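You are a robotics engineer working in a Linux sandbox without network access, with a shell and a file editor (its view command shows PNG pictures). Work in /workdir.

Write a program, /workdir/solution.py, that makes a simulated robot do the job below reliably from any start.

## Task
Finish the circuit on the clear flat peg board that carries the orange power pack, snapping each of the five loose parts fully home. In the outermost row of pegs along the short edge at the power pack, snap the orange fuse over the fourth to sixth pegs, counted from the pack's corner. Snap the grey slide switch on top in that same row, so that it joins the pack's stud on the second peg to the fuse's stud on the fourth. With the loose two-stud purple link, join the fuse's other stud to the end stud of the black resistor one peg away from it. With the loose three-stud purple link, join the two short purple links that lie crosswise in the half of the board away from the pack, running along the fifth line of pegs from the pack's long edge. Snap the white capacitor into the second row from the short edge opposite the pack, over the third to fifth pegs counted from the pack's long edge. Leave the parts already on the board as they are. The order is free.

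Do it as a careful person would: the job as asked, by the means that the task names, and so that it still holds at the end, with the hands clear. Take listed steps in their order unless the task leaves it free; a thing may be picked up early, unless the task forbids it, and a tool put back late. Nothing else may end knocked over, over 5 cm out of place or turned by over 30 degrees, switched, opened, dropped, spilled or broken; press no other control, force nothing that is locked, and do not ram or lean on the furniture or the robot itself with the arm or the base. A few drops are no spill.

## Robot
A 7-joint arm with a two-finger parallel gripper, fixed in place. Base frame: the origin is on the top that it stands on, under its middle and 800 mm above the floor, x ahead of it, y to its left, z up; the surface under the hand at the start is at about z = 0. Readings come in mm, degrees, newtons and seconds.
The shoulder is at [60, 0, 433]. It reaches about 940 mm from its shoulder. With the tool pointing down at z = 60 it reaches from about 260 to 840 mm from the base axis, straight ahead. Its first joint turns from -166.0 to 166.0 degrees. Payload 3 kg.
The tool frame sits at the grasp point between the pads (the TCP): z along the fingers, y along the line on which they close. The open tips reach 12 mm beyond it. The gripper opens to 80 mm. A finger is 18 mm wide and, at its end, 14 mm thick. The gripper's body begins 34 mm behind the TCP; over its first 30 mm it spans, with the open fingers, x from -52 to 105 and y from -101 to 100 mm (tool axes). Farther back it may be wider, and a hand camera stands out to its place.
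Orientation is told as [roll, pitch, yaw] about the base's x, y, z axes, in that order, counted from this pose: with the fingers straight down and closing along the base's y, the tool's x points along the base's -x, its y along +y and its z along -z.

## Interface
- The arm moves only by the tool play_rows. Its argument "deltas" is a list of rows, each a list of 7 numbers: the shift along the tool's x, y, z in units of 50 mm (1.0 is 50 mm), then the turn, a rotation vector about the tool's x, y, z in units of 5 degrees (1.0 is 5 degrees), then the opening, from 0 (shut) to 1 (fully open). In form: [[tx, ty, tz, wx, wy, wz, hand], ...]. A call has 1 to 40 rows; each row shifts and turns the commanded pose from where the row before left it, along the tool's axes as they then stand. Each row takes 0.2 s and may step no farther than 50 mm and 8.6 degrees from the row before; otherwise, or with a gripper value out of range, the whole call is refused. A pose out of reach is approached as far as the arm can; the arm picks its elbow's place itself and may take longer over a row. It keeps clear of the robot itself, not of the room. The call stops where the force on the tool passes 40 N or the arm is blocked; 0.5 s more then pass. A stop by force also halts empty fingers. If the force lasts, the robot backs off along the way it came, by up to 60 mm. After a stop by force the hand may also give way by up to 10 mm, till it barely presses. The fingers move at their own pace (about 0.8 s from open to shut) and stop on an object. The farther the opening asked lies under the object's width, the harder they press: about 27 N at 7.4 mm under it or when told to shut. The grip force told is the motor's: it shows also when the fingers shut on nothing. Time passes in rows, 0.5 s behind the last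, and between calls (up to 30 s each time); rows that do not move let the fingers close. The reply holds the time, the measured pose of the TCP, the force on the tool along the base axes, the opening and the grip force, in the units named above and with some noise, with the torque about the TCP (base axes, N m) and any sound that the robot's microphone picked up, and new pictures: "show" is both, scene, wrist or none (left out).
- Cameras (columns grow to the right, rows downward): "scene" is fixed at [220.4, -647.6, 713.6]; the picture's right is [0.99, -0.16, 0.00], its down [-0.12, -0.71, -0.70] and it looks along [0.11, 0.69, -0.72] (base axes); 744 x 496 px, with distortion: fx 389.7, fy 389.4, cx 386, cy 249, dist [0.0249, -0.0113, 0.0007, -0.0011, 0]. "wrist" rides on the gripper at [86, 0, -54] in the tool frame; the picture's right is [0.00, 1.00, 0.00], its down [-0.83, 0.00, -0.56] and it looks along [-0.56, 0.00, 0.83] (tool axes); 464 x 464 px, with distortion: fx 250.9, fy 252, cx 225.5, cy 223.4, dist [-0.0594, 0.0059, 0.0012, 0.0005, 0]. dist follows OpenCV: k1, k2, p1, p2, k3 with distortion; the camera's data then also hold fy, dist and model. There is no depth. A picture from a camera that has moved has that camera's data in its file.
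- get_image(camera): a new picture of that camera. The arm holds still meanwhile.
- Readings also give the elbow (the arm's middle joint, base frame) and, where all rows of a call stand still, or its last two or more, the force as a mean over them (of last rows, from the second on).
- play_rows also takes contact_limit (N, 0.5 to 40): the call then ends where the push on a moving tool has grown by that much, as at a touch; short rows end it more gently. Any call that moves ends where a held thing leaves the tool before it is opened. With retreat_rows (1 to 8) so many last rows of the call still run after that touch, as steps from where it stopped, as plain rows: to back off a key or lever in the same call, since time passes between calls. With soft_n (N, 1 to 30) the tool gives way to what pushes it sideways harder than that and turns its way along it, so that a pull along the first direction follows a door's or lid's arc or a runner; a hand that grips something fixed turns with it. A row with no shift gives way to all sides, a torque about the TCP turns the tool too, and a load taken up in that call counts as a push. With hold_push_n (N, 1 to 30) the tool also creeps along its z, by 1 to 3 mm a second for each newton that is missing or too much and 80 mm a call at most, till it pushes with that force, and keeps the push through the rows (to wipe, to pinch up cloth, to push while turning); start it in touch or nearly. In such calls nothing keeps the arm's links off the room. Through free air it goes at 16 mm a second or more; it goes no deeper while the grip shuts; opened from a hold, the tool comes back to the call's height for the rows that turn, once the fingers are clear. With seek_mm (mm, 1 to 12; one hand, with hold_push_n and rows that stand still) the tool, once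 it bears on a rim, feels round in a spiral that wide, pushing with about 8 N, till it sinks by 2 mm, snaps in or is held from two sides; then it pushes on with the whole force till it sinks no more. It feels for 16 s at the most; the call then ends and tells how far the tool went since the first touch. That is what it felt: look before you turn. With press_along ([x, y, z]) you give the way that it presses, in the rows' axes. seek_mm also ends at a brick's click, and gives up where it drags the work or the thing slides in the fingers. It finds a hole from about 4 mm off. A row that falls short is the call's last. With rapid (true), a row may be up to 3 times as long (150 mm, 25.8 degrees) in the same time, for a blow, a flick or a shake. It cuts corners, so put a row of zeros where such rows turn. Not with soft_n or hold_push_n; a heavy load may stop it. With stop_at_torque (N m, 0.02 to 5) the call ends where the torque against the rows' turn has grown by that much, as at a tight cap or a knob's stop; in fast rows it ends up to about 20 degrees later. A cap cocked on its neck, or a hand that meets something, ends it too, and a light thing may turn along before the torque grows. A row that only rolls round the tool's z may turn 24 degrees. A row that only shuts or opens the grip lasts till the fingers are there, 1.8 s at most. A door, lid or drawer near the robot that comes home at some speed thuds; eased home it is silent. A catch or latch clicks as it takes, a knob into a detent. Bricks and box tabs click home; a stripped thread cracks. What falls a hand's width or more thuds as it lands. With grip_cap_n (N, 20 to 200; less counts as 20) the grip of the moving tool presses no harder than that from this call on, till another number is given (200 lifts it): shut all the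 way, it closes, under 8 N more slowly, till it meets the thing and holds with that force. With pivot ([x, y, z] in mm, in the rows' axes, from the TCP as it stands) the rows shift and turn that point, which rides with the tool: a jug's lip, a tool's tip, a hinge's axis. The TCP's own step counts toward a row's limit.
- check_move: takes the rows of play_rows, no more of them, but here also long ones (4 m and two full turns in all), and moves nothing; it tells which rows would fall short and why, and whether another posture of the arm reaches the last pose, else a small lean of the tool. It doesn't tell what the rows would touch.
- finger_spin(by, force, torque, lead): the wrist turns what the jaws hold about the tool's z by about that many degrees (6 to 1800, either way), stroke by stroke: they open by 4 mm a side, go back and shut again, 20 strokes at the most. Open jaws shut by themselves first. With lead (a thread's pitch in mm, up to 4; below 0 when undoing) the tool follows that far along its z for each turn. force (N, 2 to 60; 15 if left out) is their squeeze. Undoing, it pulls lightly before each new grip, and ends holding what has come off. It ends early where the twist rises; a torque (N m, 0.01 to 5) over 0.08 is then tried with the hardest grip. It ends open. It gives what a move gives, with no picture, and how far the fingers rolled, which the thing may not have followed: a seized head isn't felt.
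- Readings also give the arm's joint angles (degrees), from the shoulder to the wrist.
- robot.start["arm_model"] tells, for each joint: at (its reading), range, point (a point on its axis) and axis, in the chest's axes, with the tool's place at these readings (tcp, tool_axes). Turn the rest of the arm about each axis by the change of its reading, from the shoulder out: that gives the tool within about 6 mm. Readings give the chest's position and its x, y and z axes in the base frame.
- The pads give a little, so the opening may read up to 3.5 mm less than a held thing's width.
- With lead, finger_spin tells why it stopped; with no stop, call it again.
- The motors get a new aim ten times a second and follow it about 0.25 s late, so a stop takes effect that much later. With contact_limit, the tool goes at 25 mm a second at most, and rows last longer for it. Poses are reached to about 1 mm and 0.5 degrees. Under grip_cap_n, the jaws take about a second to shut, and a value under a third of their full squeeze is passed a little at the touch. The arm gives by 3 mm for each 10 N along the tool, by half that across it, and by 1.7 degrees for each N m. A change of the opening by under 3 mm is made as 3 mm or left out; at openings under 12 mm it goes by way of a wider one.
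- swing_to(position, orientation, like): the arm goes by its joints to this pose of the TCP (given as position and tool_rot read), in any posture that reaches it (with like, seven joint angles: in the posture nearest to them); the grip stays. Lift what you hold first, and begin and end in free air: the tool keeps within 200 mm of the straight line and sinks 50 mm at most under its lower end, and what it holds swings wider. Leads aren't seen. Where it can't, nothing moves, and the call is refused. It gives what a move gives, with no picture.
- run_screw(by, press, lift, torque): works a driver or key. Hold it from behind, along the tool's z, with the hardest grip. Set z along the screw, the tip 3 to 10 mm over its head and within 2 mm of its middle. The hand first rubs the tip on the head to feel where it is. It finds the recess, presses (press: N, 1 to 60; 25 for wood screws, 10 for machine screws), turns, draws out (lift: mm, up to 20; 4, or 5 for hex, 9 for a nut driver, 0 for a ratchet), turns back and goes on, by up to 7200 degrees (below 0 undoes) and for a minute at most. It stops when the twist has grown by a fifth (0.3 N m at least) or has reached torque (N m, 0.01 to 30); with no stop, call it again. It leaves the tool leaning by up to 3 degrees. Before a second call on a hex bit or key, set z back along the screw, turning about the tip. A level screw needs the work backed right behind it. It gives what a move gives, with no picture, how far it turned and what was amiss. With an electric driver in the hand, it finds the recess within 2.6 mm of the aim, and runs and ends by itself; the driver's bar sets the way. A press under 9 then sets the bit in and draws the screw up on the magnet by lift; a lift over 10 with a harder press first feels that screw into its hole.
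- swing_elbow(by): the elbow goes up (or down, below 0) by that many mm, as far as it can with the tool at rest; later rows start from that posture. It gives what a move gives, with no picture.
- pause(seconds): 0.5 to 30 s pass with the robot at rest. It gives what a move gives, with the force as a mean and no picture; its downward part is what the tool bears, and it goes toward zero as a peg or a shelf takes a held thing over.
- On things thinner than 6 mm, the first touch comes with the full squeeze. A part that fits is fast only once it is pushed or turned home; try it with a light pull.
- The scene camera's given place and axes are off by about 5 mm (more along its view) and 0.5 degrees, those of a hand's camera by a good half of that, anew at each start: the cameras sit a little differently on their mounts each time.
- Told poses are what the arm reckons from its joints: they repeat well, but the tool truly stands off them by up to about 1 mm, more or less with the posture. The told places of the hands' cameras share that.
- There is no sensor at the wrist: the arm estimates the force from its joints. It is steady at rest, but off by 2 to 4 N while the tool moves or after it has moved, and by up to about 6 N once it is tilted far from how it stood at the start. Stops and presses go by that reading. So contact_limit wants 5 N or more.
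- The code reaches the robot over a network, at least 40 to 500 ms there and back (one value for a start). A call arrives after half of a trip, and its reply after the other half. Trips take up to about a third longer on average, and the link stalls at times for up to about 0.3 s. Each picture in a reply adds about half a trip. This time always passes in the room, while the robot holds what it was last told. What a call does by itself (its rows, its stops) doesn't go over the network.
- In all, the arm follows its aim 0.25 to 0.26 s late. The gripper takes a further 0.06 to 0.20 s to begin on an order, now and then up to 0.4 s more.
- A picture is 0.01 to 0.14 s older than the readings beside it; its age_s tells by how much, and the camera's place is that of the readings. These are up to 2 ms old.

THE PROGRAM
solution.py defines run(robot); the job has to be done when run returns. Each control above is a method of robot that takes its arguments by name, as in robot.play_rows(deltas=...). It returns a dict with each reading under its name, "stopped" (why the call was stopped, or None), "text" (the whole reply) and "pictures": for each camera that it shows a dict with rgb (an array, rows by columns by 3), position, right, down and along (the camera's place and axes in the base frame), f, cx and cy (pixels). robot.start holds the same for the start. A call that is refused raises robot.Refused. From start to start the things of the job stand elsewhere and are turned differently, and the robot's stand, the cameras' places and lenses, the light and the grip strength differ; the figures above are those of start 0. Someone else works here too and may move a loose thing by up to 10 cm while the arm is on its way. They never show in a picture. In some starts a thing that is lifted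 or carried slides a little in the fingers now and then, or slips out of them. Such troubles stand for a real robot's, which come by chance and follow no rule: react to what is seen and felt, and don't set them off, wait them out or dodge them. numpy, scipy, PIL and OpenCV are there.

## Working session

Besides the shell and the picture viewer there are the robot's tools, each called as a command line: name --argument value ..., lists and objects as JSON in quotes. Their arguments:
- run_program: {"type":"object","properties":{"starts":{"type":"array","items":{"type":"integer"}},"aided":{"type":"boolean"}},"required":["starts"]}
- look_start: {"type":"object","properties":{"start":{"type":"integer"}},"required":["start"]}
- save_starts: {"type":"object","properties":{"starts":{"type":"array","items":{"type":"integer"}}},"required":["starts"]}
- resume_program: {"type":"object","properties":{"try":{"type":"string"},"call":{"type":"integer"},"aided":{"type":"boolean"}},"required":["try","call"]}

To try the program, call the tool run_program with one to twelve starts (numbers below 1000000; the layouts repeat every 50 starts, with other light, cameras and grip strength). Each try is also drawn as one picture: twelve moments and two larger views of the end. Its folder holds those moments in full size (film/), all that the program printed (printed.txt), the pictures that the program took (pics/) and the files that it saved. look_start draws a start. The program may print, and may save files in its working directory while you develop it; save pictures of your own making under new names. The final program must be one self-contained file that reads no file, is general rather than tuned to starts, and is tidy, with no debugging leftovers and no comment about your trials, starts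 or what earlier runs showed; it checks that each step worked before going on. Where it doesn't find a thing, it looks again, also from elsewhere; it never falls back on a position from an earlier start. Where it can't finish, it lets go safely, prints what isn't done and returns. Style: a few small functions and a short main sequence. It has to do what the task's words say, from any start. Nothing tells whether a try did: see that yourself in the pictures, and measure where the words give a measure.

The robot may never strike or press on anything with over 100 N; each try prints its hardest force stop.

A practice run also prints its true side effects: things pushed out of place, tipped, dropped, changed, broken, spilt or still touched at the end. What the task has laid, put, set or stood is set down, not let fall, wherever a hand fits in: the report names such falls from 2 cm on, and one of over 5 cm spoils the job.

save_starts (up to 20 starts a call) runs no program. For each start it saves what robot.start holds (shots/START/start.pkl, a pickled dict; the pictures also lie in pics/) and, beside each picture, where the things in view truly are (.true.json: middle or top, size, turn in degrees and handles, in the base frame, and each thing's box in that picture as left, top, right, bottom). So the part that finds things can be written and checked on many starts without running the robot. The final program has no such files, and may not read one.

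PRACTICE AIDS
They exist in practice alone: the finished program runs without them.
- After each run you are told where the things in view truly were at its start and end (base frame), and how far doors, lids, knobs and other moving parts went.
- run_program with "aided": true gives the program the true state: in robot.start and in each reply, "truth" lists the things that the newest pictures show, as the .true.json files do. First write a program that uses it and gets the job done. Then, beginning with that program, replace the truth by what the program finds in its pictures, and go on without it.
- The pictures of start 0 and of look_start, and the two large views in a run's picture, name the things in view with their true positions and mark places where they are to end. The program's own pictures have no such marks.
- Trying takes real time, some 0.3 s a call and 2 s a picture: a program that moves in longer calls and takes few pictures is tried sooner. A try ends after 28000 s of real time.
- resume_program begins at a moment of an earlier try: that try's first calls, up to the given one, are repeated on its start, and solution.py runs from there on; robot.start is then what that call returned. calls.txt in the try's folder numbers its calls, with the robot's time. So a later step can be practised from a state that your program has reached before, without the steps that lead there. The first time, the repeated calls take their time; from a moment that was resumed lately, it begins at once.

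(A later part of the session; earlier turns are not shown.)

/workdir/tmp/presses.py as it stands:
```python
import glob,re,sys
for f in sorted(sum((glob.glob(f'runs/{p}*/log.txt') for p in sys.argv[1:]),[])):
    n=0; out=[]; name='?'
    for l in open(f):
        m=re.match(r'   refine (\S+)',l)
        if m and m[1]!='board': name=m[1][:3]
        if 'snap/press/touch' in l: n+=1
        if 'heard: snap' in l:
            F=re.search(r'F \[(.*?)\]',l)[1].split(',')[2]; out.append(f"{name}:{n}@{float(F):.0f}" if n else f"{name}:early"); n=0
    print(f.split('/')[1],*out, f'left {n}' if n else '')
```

run_program --starts '[153,156,164,159,157,162,165,167,168,169]' --aided true

```text
start 153: the program ran to its end; ended at 522 s after 303 calls; force stops 0; side effects: none; picture: runs/064_start153/film.png
truly, at the start (base frame, mm): circuit board middle [759.0, 273.0, 4.0], turned -128.0 degrees; upper medium link middle [615.0, 120.0, 5.0], turned -45.0 degrees; short link middle [530.0, 205.0, 5.0], turned -45.0 degrees; short link middle [703.0, 246.0, 17.0], turned -128.0 degrees; tapped resistor middle [736.0, 220.0, 10.0], turned -128.0 degrees; resistor module middle [670.0, 272.0, 10.0], turned -128.0 degrees; short link middle [676.0, 302.0, 17.0], turned -128.0 degrees; tapped resistor middle [687.0, 294.0, 10.0], turned -128.0 degrees; short link middle [762.0, 254.0, 10.0], turned -128.0 degrees; short link middle [754.0, 313.0, 17.0], turned -128.0 degrees; slide switch module middle [551.0, 368.0, 5.0], turned -45.0 degrees; tapped resistor middle [787.0, 287.0, 10.0], turned -128.0 degrees; lower medium link middle [743.0, 321.0, 10.0], turned -128.0 degrees; short link middle [729.0, 349.0, 10.0], turned -128.0 degrees; six-stud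 link middle [248.0, -187.0, 10.0], turned -45.0 degrees; fan middle [278.0, -257.0, 51.0], turned to -0.0 degrees (shut 0.0, open 360.0)
truly, at the end (base frame, mm): circuit board middle [760.0, 276.0, 4.0], turned -129.0 degrees; short link middle [703.0, 251.0, 17.0], turned -129.0 degrees; tapped resistor middle [735.0, 224.0, 10.0], turned -129.0 degrees; upper medium link middle [775.0, 228.0, 17.0], turned 51.0 degrees; short link middle [762.0, 257.0, 10.0], turned -129.0 degrees; resistor module middle [670.0, 277.0, 10.0], turned -129.0 degrees; short link middle [788.0, 200.0, 10.0], turned -129.0 degrees; short link middle [677.0, 308.0, 17.0], turned -129.0 degrees; tapped resistor middle [688.0, 299.0, 10.0], turned -129.0 degrees; short link middle [638.0, 304.0, 17.0], turned 51.0 degrees; short link middle [756.0, 316.0, 17.0], turned -129.0 degrees; tapped resistor middle [788.0, 289.0, 10.0], turned -129.0 degrees; lower medium link middle [745.0, 325.0, 10.0], turned -129.0 degrees; capacitor module middle [836.0, 215.0, 10.0], turned 51.0 degrees; fuse module middle [644.0, 334.0, 10.0], turned -129.0 degrees; jack plug middle [751.0, 387.0, 35.0], turned -129.0 degrees
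truly, parts that move: fan turns from 0 (shut) to 360 (open) degrees: -0 at the start, -0 to -0 on the way, -0 at the end; main switch slides from 0 (shut) to 6 (open) mm: 0 at the start, 0 to 0 on the way, 0 at the end
Snapped home: the fuse.
Snapped home: the switch.
Snapped home: the capacitor.
Snapped home: the two-stud link.
Snapped home: the three-stud link.

start 156: the program ran to its end; ended at 457 s after 301 calls; force stops 0; side effects: none; picture: runs/064_start156/film.png
truly, at the start (base frame, mm): circuit board middle [585.0, 567.0, 4.0], turned 174.0 degrees; main switch middle [177.0, 600.0, 12.0], slid to 0.0 (shut 0.0, open 6.0); slide switch module middle [180.0, 600.0, 5.0], turned 0.0 degrees; short link middle [280.0, 470.0, 5.0], turned 0.0 degrees; fuse module middle [180.0, 680.0, 5.0], turned 0.0 degrees; capacitor module middle [180.0, 760.0, 6.0], turned 0.0 degrees; upper medium link middle [400.0, 470.0, 5.0], turned 0.0 degrees
truly, at the end (base frame, mm): circuit board middle [589.0, 568.0, 4.0], turned 171.0 degrees; upper medium link middle [555.0, 530.0, 17.0], turned -9.0 degrees; capacitor module middle [574.0, 471.0, 10.0], turned 170.0 degrees; tapped resistor middle [614.0, 550.0, 10.0], turned 171.0 degrees; short link middle [537.0, 505.0, 10.0], turned 171.0 degrees; short link middle [573.0, 556.0, 10.0], turned 171.0 degrees; short link middle [620.0, 591.0, 17.0], turned 171.0 degrees; tapped resistor middle [531.0, 562.0, 10.0], turned 171.0 degrees; jack plug middle [680.0, 632.0, 35.0], turned 171.0 degrees; short link middle [537.0, 604.0, 17.0], turned 171.0 degrees; lower medium link middle [623.0, 605.0, 10.0], turned 171.0 degrees; short link middle [641.0, 631.0, 10.0], turned 171.0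 degrees; lead middle [699.0, 661.0, 43.0]; tapped resistor middle [571.0, 641.0, 10.0], turned 171.0 degrees; short link middle [573.0, 655.0, 17.0], turned 171.0 degrees; resistor module middle [544.0, 645.0, 10.0], turned 171.0 degrees
truly, parts that move: main switch slides from 0 (shut) to 6 (open) mm: 0 at the start, 0 to 0 on the way, 0 at the end
Snapped home: the fuse.
Snapped home: the switch.
Snapped home: the capacitor.
Snapped home: the two-stud link.
Snapped home: the three-stud link.

start 164: the program ran to its end; ended at 509 s after 336 calls; force stops 0; side effects: none; picture: runs/064_start164/film.png
truly, at the start (base frame, mm): circuit board middle [847.0, 85.0, 4.0], turned -103.0 degrees; short link middle [530.0, 205.0, 5.0], turned -45.0 degrees; main switch middle [549.0, 370.0, 12.0], slid to 0.0 (shut 0.0, open 6.0); slide switch module middle [551.0, 368.0, 5.0], turned -45.0 degrees; upper medium link middle [615.0, 120.0, 5.0], turned -45.0 degrees; fuse module middle [608.0, 425.0, 5.0], turned -45.0 degrees; lead middle [761.0, 202.0, 43.0]; power pack middle [766.0, 174.0, 16.0], turned -103.0 degrees; jack plug middle [789.0, 181.0, 35.0], turned -103.0 degrees; capacitor module middle [664.0, 481.0, 6.0], turned -45.0 degrees; short link middle [759.0, 76.0, 17.0], turned -103.0 degrees; short link middle [788.0, 141.0, 10.0], turned -103.0 degrees; tapped resistor middle [773.0, 73.0, 10.0], turned -103.0 degrees; battery middle [187.0, -70.0, 19.0], turned -45.0 degrees; resistor module middle [767.0, 46.0, 10.0], turned -103.0 degrees; lower medium link middle [812.0, 122.0, 10.0], turned -103.0 degrees
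truly, at the end (base frame, mm): circuit board middle [843.0, 87.0, 4.0], turned -103.0 degrees; short link middle [804.0, 38.0, 17.0], turned -103.0 degrees; resistor module middle [763.0, 48.0, 10.0], turned -103.0 degrees; short link middle [755.0, 78.0, 17.0], turned -103.0 degrees; tapped resistor middle [845.0, 29.0, 10.0], turned -103.0 degrees; short link middle [722.0, 57.0, 17.0], turned 77.0 degrees; tapped resistor middle [769.0, 75.0, 10.0], turned -103.0 degrees; upper medium link middle [878.0, 50.0, 17.0], turned 77.0 degrees; short link middle [854.0, 70.0, 10.0], turned -103.0 degrees; short link middle [822.0, 120.0, 17.0], turned -103.0 degrees; fuse module middle [714.0, 87.0, 10.0], turned -103.0 degrees; short link middle [902.0, 30.0, 10.0], turned -103.0 degrees; lower medium link middle [808.0, 123.0, 10.0], turned -103.0 degrees; main switch middle [727.0, 145.0, 25.0], slid to 0.0 (shut 0.0, open 6.0); tapped resistor middle [863.0, 111.0, 10.0], turned -103.0 degrees; jack plug middle [786.0, 182.0, 35.0], turned -103.0 degrees
truly, parts that move: main switch slides from 0 (shut) to 6 (open) mm: 0 at the start, 0 to 0 on the way, 0 at the end
# 47 Setback: the fuse isn't where it was expected
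Snapped home: the fuse.
Snapped home: the switch.
Snapped home: the capacitor.
Snapped home: the two-stud link.
Snapped home: the three-stud link.

start 159: the program ran to its end; ended at 411 s after 282 calls; force stops 0; side effects: none; picture: runs/064_start159/film.png
truly, at the start (base frame, mm): circuit board middle [474.0, -287.0, 4.0], turned -51.0 degrees; capacitor module middle [560.0, 170.0, 6.0], turned -90.0 degrees; fuse module middle [480.0, 170.0, 5.0], turned -90.0 degrees; short link middle [803.0, -12.0, 110.0], turned -90.0 degrees; short link middle [803.0, -40.0, 110.0], turned -90.0 degrees; slide switch module middle [400.0, 170.0, 5.0], turned -90.0 degrees; medium link middle [781.0, 72.0, 43.0], turned -90.0 degrees; red led module middle [815.0, -68.0, 150.0], turned -90.0 degrees; short link middle [270.0, 70.0, 5.0], turned -90.0 degrees; upper medium link middle [270.0, -50.0, 5.0], turned -90.0 degrees; tapped resistor middle [467.0, -257.0, 10.0], turned -51.0 degrees; short link middle [555.0, -276.0, 10.0], turned -51.0 degrees; short link middle [494.0, -289.0, 10.0], turned -51.0 degrees; short link middle [435.0, -283.0, 17.0], turned -51.0 degrees
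truly, at the end (base frame, mm): circuit board middle [473.0, -288.0, 4.0], turned -51.0 degrees; upper medium link middle [523.0, -283.0, 17.0], turned -51.0 degrees; short link middle [493.0, -290.0, 10.0], turned -51.0 degrees; short link middle [554.0, -277.0, 10.0], turned -51.0 degrees; tapped resistor middle [519.0, -323.0, 10.0], turned -51.0 degrees; short link middle [487.0, -349.0, 17.0], turned -51.0 degrees; tapped resistor middle [466.0, -258.0, 10.0], turned -51.0 degrees; capacitor module middle [549.0, -226.0, 10.0], turned -50.0 degrees; short link middle [434.0, -284.0, 17.0], turned -51.0 degrees; lower medium link middle [423.0, -293.0, 10.0], turned -51.0 degrees; tapped resistor middle [436.0, -354.0, 10.0], turned -51.0 degrees; resistor module middle [454.0, -376.0, 10.0], turned -51.0 degrees; short link middle [425.0, -363.0, 17.0], turned -51.0 degrees; short link middle [392.0, -300.0, 10.0], turned -51.0 degrees; jack plug middle [363.0, -274.0, 35.0], turned -51.0 degrees; short link middle [421.0, -402.0, 17.0], turned 129.0 degrees
truly, parts that move: main switch slides from 0 (shut) to 6 (open) mm: 0 at the start, 0 to 0 on the way, 0 at the end
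Snapped home: the fuse.
Snapped home: the switch.
Snapped home: the capacitor.
Snapped home: the two-stud link.
Snapped home: the three-stud link.

start 157: the program ran to its end; ended at 661 s after 345 calls; force stops 0; side effects: none; picture: runs/064_start157/film.png
truly, at the start (base frame, mm): circuit board middle [352.0, -77.0, 4.0], turned 65.0 degrees; short link middle [440.0, -88.0, 17.0], turned 65.0 degrees; short link middle [401.0, -38.0, 17.0], turned 65.0 degrees; resistor module middle [439.0, -56.0, 10.0], turned 65.0 degrees; tapped resistor middle [427.0, -82.0, 10.0], turned 65.0 degrees; tapped resistor middle [363.0, -20.0, 10.0], turned 65.0 degrees; short link middle [365.0, -114.0, 17.0], turned 65.0 degrees; short link middle [345.0, -58.0, 10.0], turned 65.0 degrees; lower medium link middle [378.0, -120.0, 10.0], turned 65.0 degrees; jack plug middle [387.0, -183.0, 35.0], turned 65.0 degrees; short link middle [397.0, -145.0, 10.0], turned 65.0 degrees; lead middle [410.0, -210.0, 43.0]; tapped resistor middle [327.0, -96.0, 10.0], turned 65.0 degrees; power pack middle [411.0, -182.0, 16.0], turned 65.0 degrees; short link middle [307.0, -9.0, 10.0], turned 65.0 degrees; red led module middle [815.0, 82.0, 150.0], turned -90.0 degrees
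truly, at the end (base frame, mm): circuit board middle [353.0, -76.0, 4.0], turned 65.0 degrees; lead middle [411.0, -208.0, 43.0]; jack plug middle [389.0, -181.0, 35.0], turned 65.0 degrees; power pack middle [413.0, -180.0, 16.0], turned 65.0 degrees; main switch middle [454.0, -157.0, 25.0], slid to 0.0 (shut 0.0, open 6.0); short link middle [366.0, -113.0, 17.0], turned 65.0 degrees; short link middle [398.0, -143.0, 10.0], turned 65.0 degrees; lower medium link middle [379.0, -119.0, 10.0], turned 65.0 degrees; slide switch module middle [455.0, -154.0, 17.0], turned 65.0 degrees; short link middle [441.0, -86.0, 17.0], turned 65.0 degrees; tapped resistor middle [328.0, -95.0, 10.0], turned 65.0 degrees; tapped resistor middle [428.0, -80.0, 10.0], turned 65.0 degrees; short link middle [346.0, -57.0, 10.0], turned 65.0 degrees; short link middle [402.0, -37.0, 17.0], turned 65.0 degrees; fuse module middle [479.0, -104.0, 10.0], turned 65.0 degrees; short link middle [478.0, -72.0, 17.0], turned -115.0 degrees
truly, parts that move: main switch slides from 0 (shut) to 6 (open) mm: 0 at the start, 0 to 0 on the way, 0 at the end
# 40 Setback: stopped in row 13: the held thing left the tool; the commanded pose is now the measured one
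# 100 Setback: stopped in row 18: the held thing left the tool; the commanded pose is now the measured one
# 225 Setback: stopped in row 5: the held thing left the tool; the commanded pose is now the measured one
Snapped home: the fuse.
Snapped home: the switch.
Snapped home: the capacitor.
Snapped home: the two-stud link.
Snapped home: the three-stud link.

start 162: the program ran to its end; ended at 7374 s after 5290 calls; force stops 20, the hardest at 49 N; side effects: none; picture: runs/064_start162/film.png
truly, at the start (base frame, mm): circuit board middle [583.0, 41.0, 4.0], turned 91.0 degrees; fuse module middle [480.0, 220.0, 5.0], turned -90.0 degrees; capacitor module middle [560.0, 220.0, 6.0], turned -90.0 degrees; main switch middle [400.0, 223.0, 12.0], slid to 0.0 (shut 0.0, open 6.0); slide switch module middle [400.0, 220.0, 5.0], turned -90.0 degrees; tapped resistor middle [568.0, 97.0, 10.0], turned 91.0 degrees; short link middle [513.0, 82.0, 10.0], turned 91.0 degrees; short link middle [610.0, 97.0, 17.0], turned 91.0 degrees; short link middle [569.0, 55.0, 10.0], turned 91.0 degrees; resistor module middle [652.0, 98.0, 10.0], turned 91.0 degrees; tapped resistor middle [653.0, 70.0, 10.0], turned 91.0 degrees; short link middle [667.0, 70.0, 17.0], turned 91.0 degrees; tapped resistor middle [569.0, 13.0, 10.0], turned 91.0 degrees; short link middle [611.0, 13.0, 17.0], turned 91.0 degrees; lower medium link middle [625.0, 13.0, 10.0], turned 91.0 degrees; medium link middle [781.0, 122.0, 43.0], turned -90.0 degrees
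truly, at the end (base frame, mm): circuit board middle [634.0, 54.0, 4.0], turned 90.0 degrees; upper medium link middle [592.0, 82.0, 17.0], turned -91.0 degrees; short link middle [620.0, 68.0, 10.0], turned 90.0 degrees; tapped resistor middle [620.0, 26.0, 10.0], turned 90.0 degrees; short link middle [564.0, 96.0, 10.0], turned 90.0 degrees; short link middle [662.0, 26.0, 17.0], turned 90.0 degrees; capacitor module middle [536.0, 54.0, 10.0], turned 90.0 degrees; red led module middle [815.0, -18.0, 150.0], turned -90.0 degrees; tapped resistor middle [620.0, 110.0, 10.0], turned 90.0 degrees; short link middle [662.0, 111.0, 18.0], turned 93.0 degrees; short link middle [803.0, 38.0, 110.0], turned -90.0 degrees; short link middle [803.0, 10.0, 110.0], turned -90.0 degrees; jack plug middle [711.0, -26.0, 35.0], turned 90.0 degrees; lower medium link middle [676.0, 26.0, 10.0], turned 90.0 degrees; short link middle [718.0, 82.0, 17.0], turned 90.0 degrees; tapped resistor middle [704.0, 82.0, 10.0], turned 90.0 degrees
truly, parts that move: main switch slides from 0 (shut) to 6 (open) mm: 0 at the start, 0 to 0 on the way, 0 at the end
# 639 Setback: a part has come loose
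# 943 Setback: a part has come loose
# 1234 Setback: a part has come loose
# 1541 Setback: a part has come loose
# 1832 Setback: a part has come loose
# 2127 Setback: a part has come loose
# 2420 Setback: a part has come loose
# 2730 Setback: a part has come loose
# 3061 Setback: a part has come loose
# 3354 Setback: a part has come loose
# 3652 Setback: a part has come loose
# 3965 Setback: a part has come loose
# 4280 Setback: a part has come loose
# 4582 Setback: a part has come loose
# 4878 Setback: a part has come loose
# 5175 Setback: a part has come loose
# 5191 Setback: the board isn't back in its place
# 5205 Setback: the board isn't back in its place
# 5219 Setback: the board isn't back in its place
# 5233 Setback: the board isn't back in its place
# 5247 Setback: the board isn't back in its place
# 5261 Setback: the board isn't back in its place
# 5275 Setback: the board isn't back in its place
# 5289 Setback: the board isn't back in its place
Snapped home: the fuse.
Snapped home: the switch.
Snapped home: the capacitor.
Snapped home: the two-stud link.
Snapped home: the three-stud link.
Not done: a part that was home was heard to come loose.
Not done: the board isn't back where it stood.

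start 165: the program ran to its end; ended at 494 s after 310 calls; force stops 0; side effects: none; picture: runs/064_start165/film.png
truly, at the start (base frame, mm): circuit board middle [229.0, -502.0, 4.0], turned 110.0 degrees; short link middle [236.0, -440.0, 17.0], turned 110.0 degrees; tapped resistor middle [197.0, -454.0, 10.0], turned 110.0 degrees; resistor module middle [276.0, -425.0, 10.0], turned 110.0 degrees; short link middle [298.0, -447.0, 17.0], turned 110.0 degrees; short link middle [149.0, -487.0, 10.0], turned 110.0 degrees; short link middle [211.0, -494.0, 10.0], turned 110.0 degrees; tapped resistor middle [285.0, -452.0, 10.0], turned 110.0 degrees; short link middle [265.0, -519.0, 17.0], turned 110.0 degrees; tapped resistor middle [226.0, -533.0, 10.0], turned 110.0 degrees; lower medium link middle [278.0, -514.0, 10.0], turned 110.0 degrees; upper medium link middle [191.0, -191.0, 5.0], turned -135.0 degrees; short link middle [309.0, -517.0, 10.0], turned 110.0 degrees; jack plug middle [329.0, -551.0, 35.0], turned 110.0 degrees; lead middle [364.0, -554.0, 43.0]; power pack middle [346.0, -533.0, 16.0], turned 110.0 degrees
truly, at the end (base frame, mm): circuit board middle [231.0, -503.0, 4.0], turned 110.0 degrees; upper medium link middle [182.0, -491.0, 17.0], turned -70.0 degrees; short link middle [150.0, -488.0, 10.0], turned 110.0 degrees; short link middle [213.0, -495.0, 10.0], turned 110.0 degrees; tapped resistor middle [198.0, -456.0, 10.0], turned 110.0 degrees; short link middle [238.0, -441.0, 17.0], turned 110.0 degrees; capacitor module middle [138.0, -537.0, 10.0], turned 110.0 degrees; tapped resistor middle [227.0, -535.0, 10.0], turned 110.0 degrees; short link middle [266.0, -520.0, 17.0], turned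 110.0 degrees; lower medium link middle [280.0, -516.0, 10.0], turned 110.0 degrees; tapped resistor middle [287.0, -453.0, 10.0], turned 110.0 degrees; resistor module middle [277.0, -427.0, 10.0], turned 110.0 degrees; short link middle [300.0, -449.0, 17.0], turned 110.0 degrees; short link middle [311.0, -519.0, 10.0], turned 110.0 degrees; jack plug middle [330.0, -553.0, 35.0], turned 110.0 degrees; short link middle [317.0, -413.0, 17.0], turned -70.0 degrees
truly, parts that move: main switch slides from 0 (shut) to 6 (open) mm: 0 at the start, 0 to 0 on the way, 0 at the end
Snapped home: the fuse.
Snapped home: the switch.
Snapped home: the capacitor.
Snapped home: the two-stud link.
Snapped home: the three-stud link.

start 167: the program ran to its end; ended at 422 s after 279 calls; force stops 0; side effects: none; picture: runs/064_start167/film.png
truly, at the start (base frame, mm): circuit board middle [502.0, -55.0, 4.0], turned -99.0 degrees; main switch middle [400.0, 223.0, 12.0], slid to 0.0 (shut 0.0, open 6.0); slide switch module middle [400.0, 220.0, 5.0], turned -90.0 degrees; fuse module middle [480.0, 220.0, 5.0], turned -90.0 degrees; short link middle [270.0, 120.0, 5.0], turned -90.0 degrees; capacitor module middle [560.0, 220.0, 6.0], turned -90.0 degrees; lead middle [409.0, 56.0, 43.0]; jack plug middle [439.0, 37.0, 35.0], turned -99.0 degrees; power pack middle [416.0, 29.0, 16.0], turned -99.0 degrees; upper medium link middle [270.0, 0.0, 5.0], turned -90.0 degrees
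truly, at the end (base frame, mm): circuit board middle [503.0, -56.0, 4.0], turned -99.0 degrees; upper medium link middle [540.0, -90.0, 17.0], turned 81.0 degrees; short link middle [515.0, -72.0, 10.0], turned -99.0 degrees; short link middle [565.0, -108.0, 10.0], turned -99.0 degrees; tapped resistor middle [508.0, -113.0, 10.0], turned -99.0 degrees; short link middle [467.0, -107.0, 17.0], turned -99.0 degrees; tapped resistor middle [521.0, -30.0, 10.0], turned -99.0 degrees; capacitor module middle [600.0, -71.0, 10.0], turned -100.0 degrees; short link middle [480.0, -24.0, 17.0], turned -99.0 degrees; lower medium link middle [466.0, -21.0, 10.0], turned -99.0 degrees; tapped resistor middle [429.0, -72.0, 10.0], turned -99.0 degrees; resistor module middle [425.0, -100.0, 10.0], turned -99.0 degrees; short link middle [416.0, -70.0, 17.0], turned -99.0 degrees; short link middle [441.0, -3.0, 10.0], turned -99.0 degrees; jack plug middle [440.0, 36.0, 35.0], turned -99.0 degrees; short link middle [384.0, -93.0, 17.0], turned 82.0 degrees
truly, parts that move: main switch slides from 0 (shut) to 6 (open) mm: 0 at the start, 0 to 0 on the way, 0 at the end
Snapped home: the fuse.
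Snapped home: the switch.
Snapped home: the capacitor.
Snapped home: the two-stud link.
Snapped home: the three-stud link.

start 168: the program ran to its end; ended at 365 s after 263 calls; force stops 0; side effects: none; picture: runs/064_start168/film.png
truly, at the start (base frame, mm): circuit board middle [798.0, 142.0, 4.0], turned -142.0 degrees; upper medium link middle [615.0, 50.0, 5.0], turned -45.0 degrees; short link middle [530.0, 135.0, 5.0], turned -45.0 degrees; short link middle [736.0, 129.0, 17.0], turned -142.0 degrees; resistor module middle [710.0, 162.0, 10.0], turned -142.0 degrees; tapped resistor middle [762.0, 96.0, 10.0], turned -142.0 degrees; short link middle [724.0, 191.0, 17.0], turned -142.0 degrees; tapped resistor middle [732.0, 180.0, 10.0], turned -142.0 degrees; main switch middle [549.0, 299.0, 12.0], slid to 0.0 (shut 0.0, open 6.0); slide switch module middle [551.0, 297.0, 5.0], turned -45.0 degrees; short link middle [808.0, 61.0, 10.0], turned -142.0 degrees; short link middle [795.0, 122.0, 10.0], turned -142.0 degrees
truly, at the end (base frame, mm): circuit board middle [796.0, 144.0, 4.0], turned -145.0 degrees; short link middle [734.0, 134.0, 17.0], turned -145.0 degrees; tapped resistor middle [758.0, 100.0, 10.0], turned -145.0 degrees; upper medium link middle [797.0, 93.0, 17.0], turned 34.0 degrees; short link middle [793.0, 124.0, 10.0], turned -145.0 degrees; resistor module middle [710.0, 169.0, 10.0], turned -145.0 degrees; short link middle [802.0, 62.0, 10.0], turned -145.0 degrees; short link middle [725.0, 196.0, 17.0], turned -145.0 degrees; tapped resistor middle [733.0, 185.0, 10.0], turned -145.0 degrees; short link middle [686.0, 203.0, 17.0], turned 36.0 degrees; short link middle [803.0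, 183.0, 17.0], turned -145.0 degrees; tapped resistor middle [827.0, 148.0, 10.0], turned -145.0 degrees; lower medium link middle [795.0, 194.0, 10.0], turned -145.0 degrees; capacitor module middle [852.0, 64.0, 10.0], turned -145.0 degrees; fuse module middle [700.0, 230.0, 10.0], turned -145.0 degrees; jack plug middle [817.0, 253.0, 35.0], turned -145.0 degrees
truly, parts that move: main switch slides from 0 (shut) to 6 (open) mm: 0 at the start, 0 to 0 on the way, 0 at the end
Snapped home: the fuse.
Snapped home: the switch.
Snapped home: the capacitor.
Snapped home: the two-stud link.
Snapped home: the three-stud link.

start 169: the program ran to its end; ended at 607 s after 317 calls; force stops 0; side effects: none; picture: runs/064_start169/film.png
truly, at the start (base frame, mm): circuit board middle [522.0, -88.0, 4.0], turned -8.0 degrees; main switch middle [400.0, 223.0, 12.0], slid to 0.0 (shut 0.0, open 6.0); slide switch module middle [400.0, 220.0, 5.0], turned -90.0 degrees; fuse module middle [480.0, 220.0, 5.0], turned -90.0 degrees; short link middle [270.0, 120.0, 5.0], turned -90.0 degrees; capacitor module middle [560.0, 220.0, 6.0], turned -90.0 degrees
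truly, at the end (base frame, mm): circuit board middle [523.0, -85.0, 4.0], turned -8.0 degrees; upper medium link middle [557.0, -48.0, 17.0], turned 173.0 degrees; short link middle [574.0, -22.0, 10.0], turned -8.0 degrees; short link middle [539.0, -73.0, 10.0], turned -8.0 degrees; tapped resistor middle [580.0, -79.0, 10.0], turned -8.0 degrees; short link middle [574.0, -121.0, 17.0], turned -8.0 degrees; capacitor module middle [537.0, 12.0, 10.0], turned -8.0 degrees; tapped resistor middle [497.0, -67.0, 10.0], turned -8.0 degrees; short link middle [491.0, -109.0, 17.0], turned -8.0 degrees; lower medium link middle [489.0, -123.0, 10.0], turned -8.0 degrees; tapped resistor middle [541.0, -158.0, 10.0], turned -8.0 degrees; resistor module middle [569.0, -162.0, 10.0], turned -8.0 degrees; short link middle [539.0, -172.0, 17.0], turned -8.0 degrees; short link middle [472.0, -149.0, 10.0], turned -8.0 degrees; jack plug middle [432.0, -150.0, 35.0], turned -8.0 degrees; short link middle [563.0, -204.0, 17.0], turned 171.0 degrees
truly, parts that move: main switch slides from 0 (shut) to 6 (open) mm: 0 at the start, 0 to 0 on the way, 0 at the end
# 128 Setback: stopped in row 6: the held thing left the tool; the commanded pose is now the measured one
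# 245 Setback: stopped in row 5: the held thing left the tool; the commanded pose is now the measured one
Snapped home: the fuse.
Snapped home: the switch.
Snapped home: the capacitor.
Snapped home: the two-stud link.
Snapped home: the three-stud link.
```

```bash
cd /workdir; grep -n "heard\|SETBACK\|PICK\|ON BOARD" runs/064_start162/log.txt | sed 's/stops so far.*heard/heard/' | cut -c1-200 | head -50; python3 tmp/presses.py 064
```

```text
59:   ON BOARD capacitor [560.2 221.2   0.   90.   -0.3] rel [179.  21.   0.  -0.] 
60:   PICK capacitor (0, 180, 0, 0, 0, 0, 0) trouble 0.0
102:#75 fit/snap/push/press t179.0 [483.7, 42.1, 28.3] [-0.1, -0.2, -89.4] F [-1.5, -0.1, 18.5] w 0.0 31.0  heard: snap
112:   PICK three-stud link (0, 0, 0, 32, 0, 0, 0) trouble 0.0
136:   PICK three-stud link (0, 180, 0, 0, 0, 0, 0) trouble 0.0
176:#131 fit/snap/push/press t265.1 [538.8, 69.6, 34.3] [0.1, -0.5, 0.5] F [0.7, -0.1, 15.1] w 0.0 31.2  heard: snap
201:   PICK fuse (-24, 180, 0, 0, 0, 0, 1) trouble 0.0
241:#182 fit/snap/push/press t348.4 [640.4, 73.6, 26.1] [0.6, -0.2, -88.9] F [-1.1, 1.7, 17.4] w 0.0 30.8  heard: snap
250:   PICK switch (0, 180, 0, 0, 0, 0, 0) trouble 0.0
296:#225 fit/snap/push/press t413.7 [641.5, 8.5, 31.5] [0.8, 0.1, -88.5] F [1.5, 0.1, 16.9] w 13.3 0.3  heard: snap stops so far: 1, the hardest at 40 N
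305:   PICK two-stud link (0, 0, 0, 24, 0, 0, 0) trouble 0.0
328:   PICK two-stud link (-4, 180, 0, 0, 0, 0, 0) trouble 0.0
369:#282 fit/snap/push/press t500.9 [626.1, 100.5, 31.9] [0.1, -0.3, 1.6] F [2.6, 1.1, 18.2] w 0.0 31.6  heard: pop, pop stops so far: 1, the hardest at 40 N
434:#341 fit/snap/push/press t581.8 [625.8, 101.4, 47.1] [0.1, -0.2, 1.6] F [-0.6, 0.1, -0.1] w 0.0 31.9  heard: snap stops so far: 1, the hardest at 40 N
446:#352 secure/push/press/touch t598.0 [627.1, 101.1, 32.0] [0.0, 0.2, 1.6] F [0.8, -0.3, 1.0] w 0.0 32.2 stopped in row 12: the force on the tool changed by as much as was asked; the commanded pose 
592:#492 persist/secure/push/press t785.3 [645.8, 9.4, 31.8] [0.2, 0.1, -88.6] F [-0.6, -0.3, 3.1] w 13.0 0.7 stopped in row 2: the force on the tool passed its limit at 40 N (the readings are from af
619:#518 persist/secure/push/press t820.1 [646.4, 10.0, 31.7] [0.1, -0.1, -88.9] F [-4.1, -0.4, 21.0] w 13.0 0.1  heard: snap stops so far: 2, the hardest at 40 N
747:!! SETBACK a part has come loose
836:#724 persist/secure/push/press t1097.2 [633.6, 101.9, 32.3] [0.0, 0.0, 1.0] F [-0.5, 1.4, 7.4] w 0.0 0.0  heard: snap stops so far: 3, the hardest at 40 N
837:#725 persist/secure/push/press t1099.0 [634.7, 103.3, 56.0] [0.0, -0.1, 1.1] F [0.6, 0.0, -0.4] w 0.0 0.0  heard: pop stops so far: 3, the hardest at 40 N
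895:#780 persist/secure/push/press t1174.4 [650.7, 10.0, 31.8] [0.0, 0.1, -88.6] F [1.2, 0.5, 3.2] w 13.0 0.0  heard: pop stops so far: 3, the hardest at 40 N
899:#784 persist/secure/push/press t1179.1 [650.8, 9.9, 31.7] [0.0, 0.0, -88.6] F [-2.4, -0.7, 16.8] w 13.0 0.9  heard: snap stops so far: 3, the hardest at 40 N
922:#806 persist/secure/push/press t1208.3 [650.0, 9.0, 47.2] [0.0, 0.0, -89.1] F [0.2, 0.6, -0.5] w 13.0 0.1  heard: pop stops so far: 3, the hardest at 40 N
1066:!! SETBACK a part has come loose
1243:#1112 persist/secure/push/press t1622.1 [654.7, 10.5, 31.9] [0.2, -0.1, -89.0] F [-2.4, 1.2, 16.0] w 13.0 0.2  heard: snap stops so far: 6, the hardest at 40 N
1372:!! SETBACK a part has come loose
1537:#1392 persist/secure/push/press t1999.9 [658.2, 10.8, 46.7] [-0.1, 0.3, -89.2] F [0.6, 0.4, -0.7] w 13.0 0.1  heard: pop stops so far: 6, the hardest at 40 N
1555:#1409 persist/secure/push/press t2022.8 [660.5, 10.5, 32.0] [0.0, 0.1, -88.9] F [-2.9, 1.0, 19.1] w 13.0 0.5  heard: snap stops so far: 6, the hardest at 40 N
1694:!! SETBACK a part has come loose
1851:#1691 persist/secure/push/press t2401.4 [664.0, 12.1, 31.9] [0.3, 0.0, -88.9] F [-1.7, 1.5, 19.1] w 13.0 0.0  heard: pop stops so far: 6, the hardest at 40 N
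1872:#1711 persist/secure/push/press t2428.8 [665.4, 11.4, 31.6] [0.1, 0.1, -89.3] F [-4.6, 1.2, 16.8] w 13.0 0.3  heard: snap stops so far: 6, the hardest at 40 N
2000:!! SETBACK a part has come loose
2024:#1855 persist/secure/push/press t2624.0 [652.1, 103.2, 47.8] [0.0, 0.0, 0.7] F [0.7, -0.7, -0.3] w 0.0 31.5  heard: snap stops so far: 6, the hardest at 40 N
2036:#1866 secure/push/press/touch t2639.7 [651.5, 103.9, 32.1] [0.0, -0.1, 1.1] F [1.6, 0.9, 1.6] w 0.0 31.8 stopped in row 10: the force on the tool changed by as much as was asked; the commanded po
2158:#1983 persist/secure/push/press t2796.6 [668.6, 12.3, 31.8] [0.4, 0.0, -89.4] F [-0.5, -0.9, 18.7] w 13.0 0.1  heard: pop stops so far: 6, the hardest at 40 N
2178:#2002 persist/secure/push/press t2822.5 [669.1, 11.7, 31.6] [0.0, 0.1, -89.4] F [-3.9, 0.8, 16.7] w 13.0 0.0  heard: snap stops so far: 6, the hardest at 40 N
2310:!! SETBACK a part has come loose
2466:#2276 persist/secure/push/press t3192.0 [672.5, 11.6, 31.7] [0.3, 0.2, -88.8] F [-1.0, 0.8, 18.9] w 13.0 0.3  heard: pop stops so far: 6, the hardest at 40 N
2487:#2296 persist/secure/push/press t3218.7 [673.1, 12.6, 31.8] [0.0, -0.1, -89.3] F [-3.4, -0.8, 17.7] w 13.0 0.1  heard: snap stops so far: 6, the hardest at 40 N
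2618:!! SETBACK a part has come loose
2789:#2582 persist/secure/push/press t3620.3 [651.6, 3.9, 31.8] [0.3, 0.0, -88.3] F [-2.1, -1.2, 15.7] w 13.0 0.5  heard: pop stops so far: 6, the hardest at 40 N
2813:#2605 persist/secure/push/press t3651.0 [652.3, 4.3, 31.7] [0.2, 0.0, -88.3] F [-2.6, -0.9, 18.6] w 13.0 0.6  heard: snap stops so far: 6, the hardest at 40 N
2945:!! SETBACK a part has come loose
3140:#2914 persist/secure/push/press t4095.8 [655.4, 15.6, 31.8] [0.3, 0.0, -87.9] F [-1.3, 0.4, 18.5] w 13.0 0.2  heard: pop stops so far: 6, the hardest at 40 N
3295:!! SETBACK a part has come loose
3452:#3211 persist/secure/push/press t4497.5 [660.1, 16.8, 31.9] [0.2, 0.1, -88.3] F [-2.5, 0.4, 15.4] w 13.0 0.1  heard: snap stops so far: 7, the hardest at 40 N
3603:!! SETBACK a part has come loose
3762:#3506 persist/secure/push/press t4893.1 [667.4, 18.0, 31.7] [0.4, -0.1, -87.7] F [0.4, -0.7, 14.7] w 13.0 0.1  heard: pop stops so far: 8, the hardest at 40 N
3785:#3528 persist/secure/push/press t4924.2 [667.6, 18.4, 31.9] [0.1, -0.1, -88.3] F [-1.7, -0.6, 19.8] w 13.0 0.0  heard: snap stops so far: 8, the hardest at 40 N
3916:!! SETBACK a part has come loose
064_start153 fus:early swi:early swi:early two:early cap:early thr:early 
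064_start156 cap:early thr:early fus:early swi:early two:early 
064_start157 fus:early swi:early two:early cap:early thr:early 
064_start159 fus:early swi:early cap:early two:early thr:early 
064_start162 cap:early thr:early fus:early swi:early two:early two:early two:early two:early two:early two:early two:early two:early two:early two:early two:early two:early two:early two:early two:early two:early two:early 
064_start164 fus:early swi:early two:early cap:early thr:early 
064_start165 fus:early swi:early cap:early two:early thr:early 
064_start167 fus:early swi:early cap:early two:early thr:early 
064_start168 fus:early swi:early two:early thr:early cap:early 
064_start169 fus:early swi:early cap:early two:early thr:early 
```

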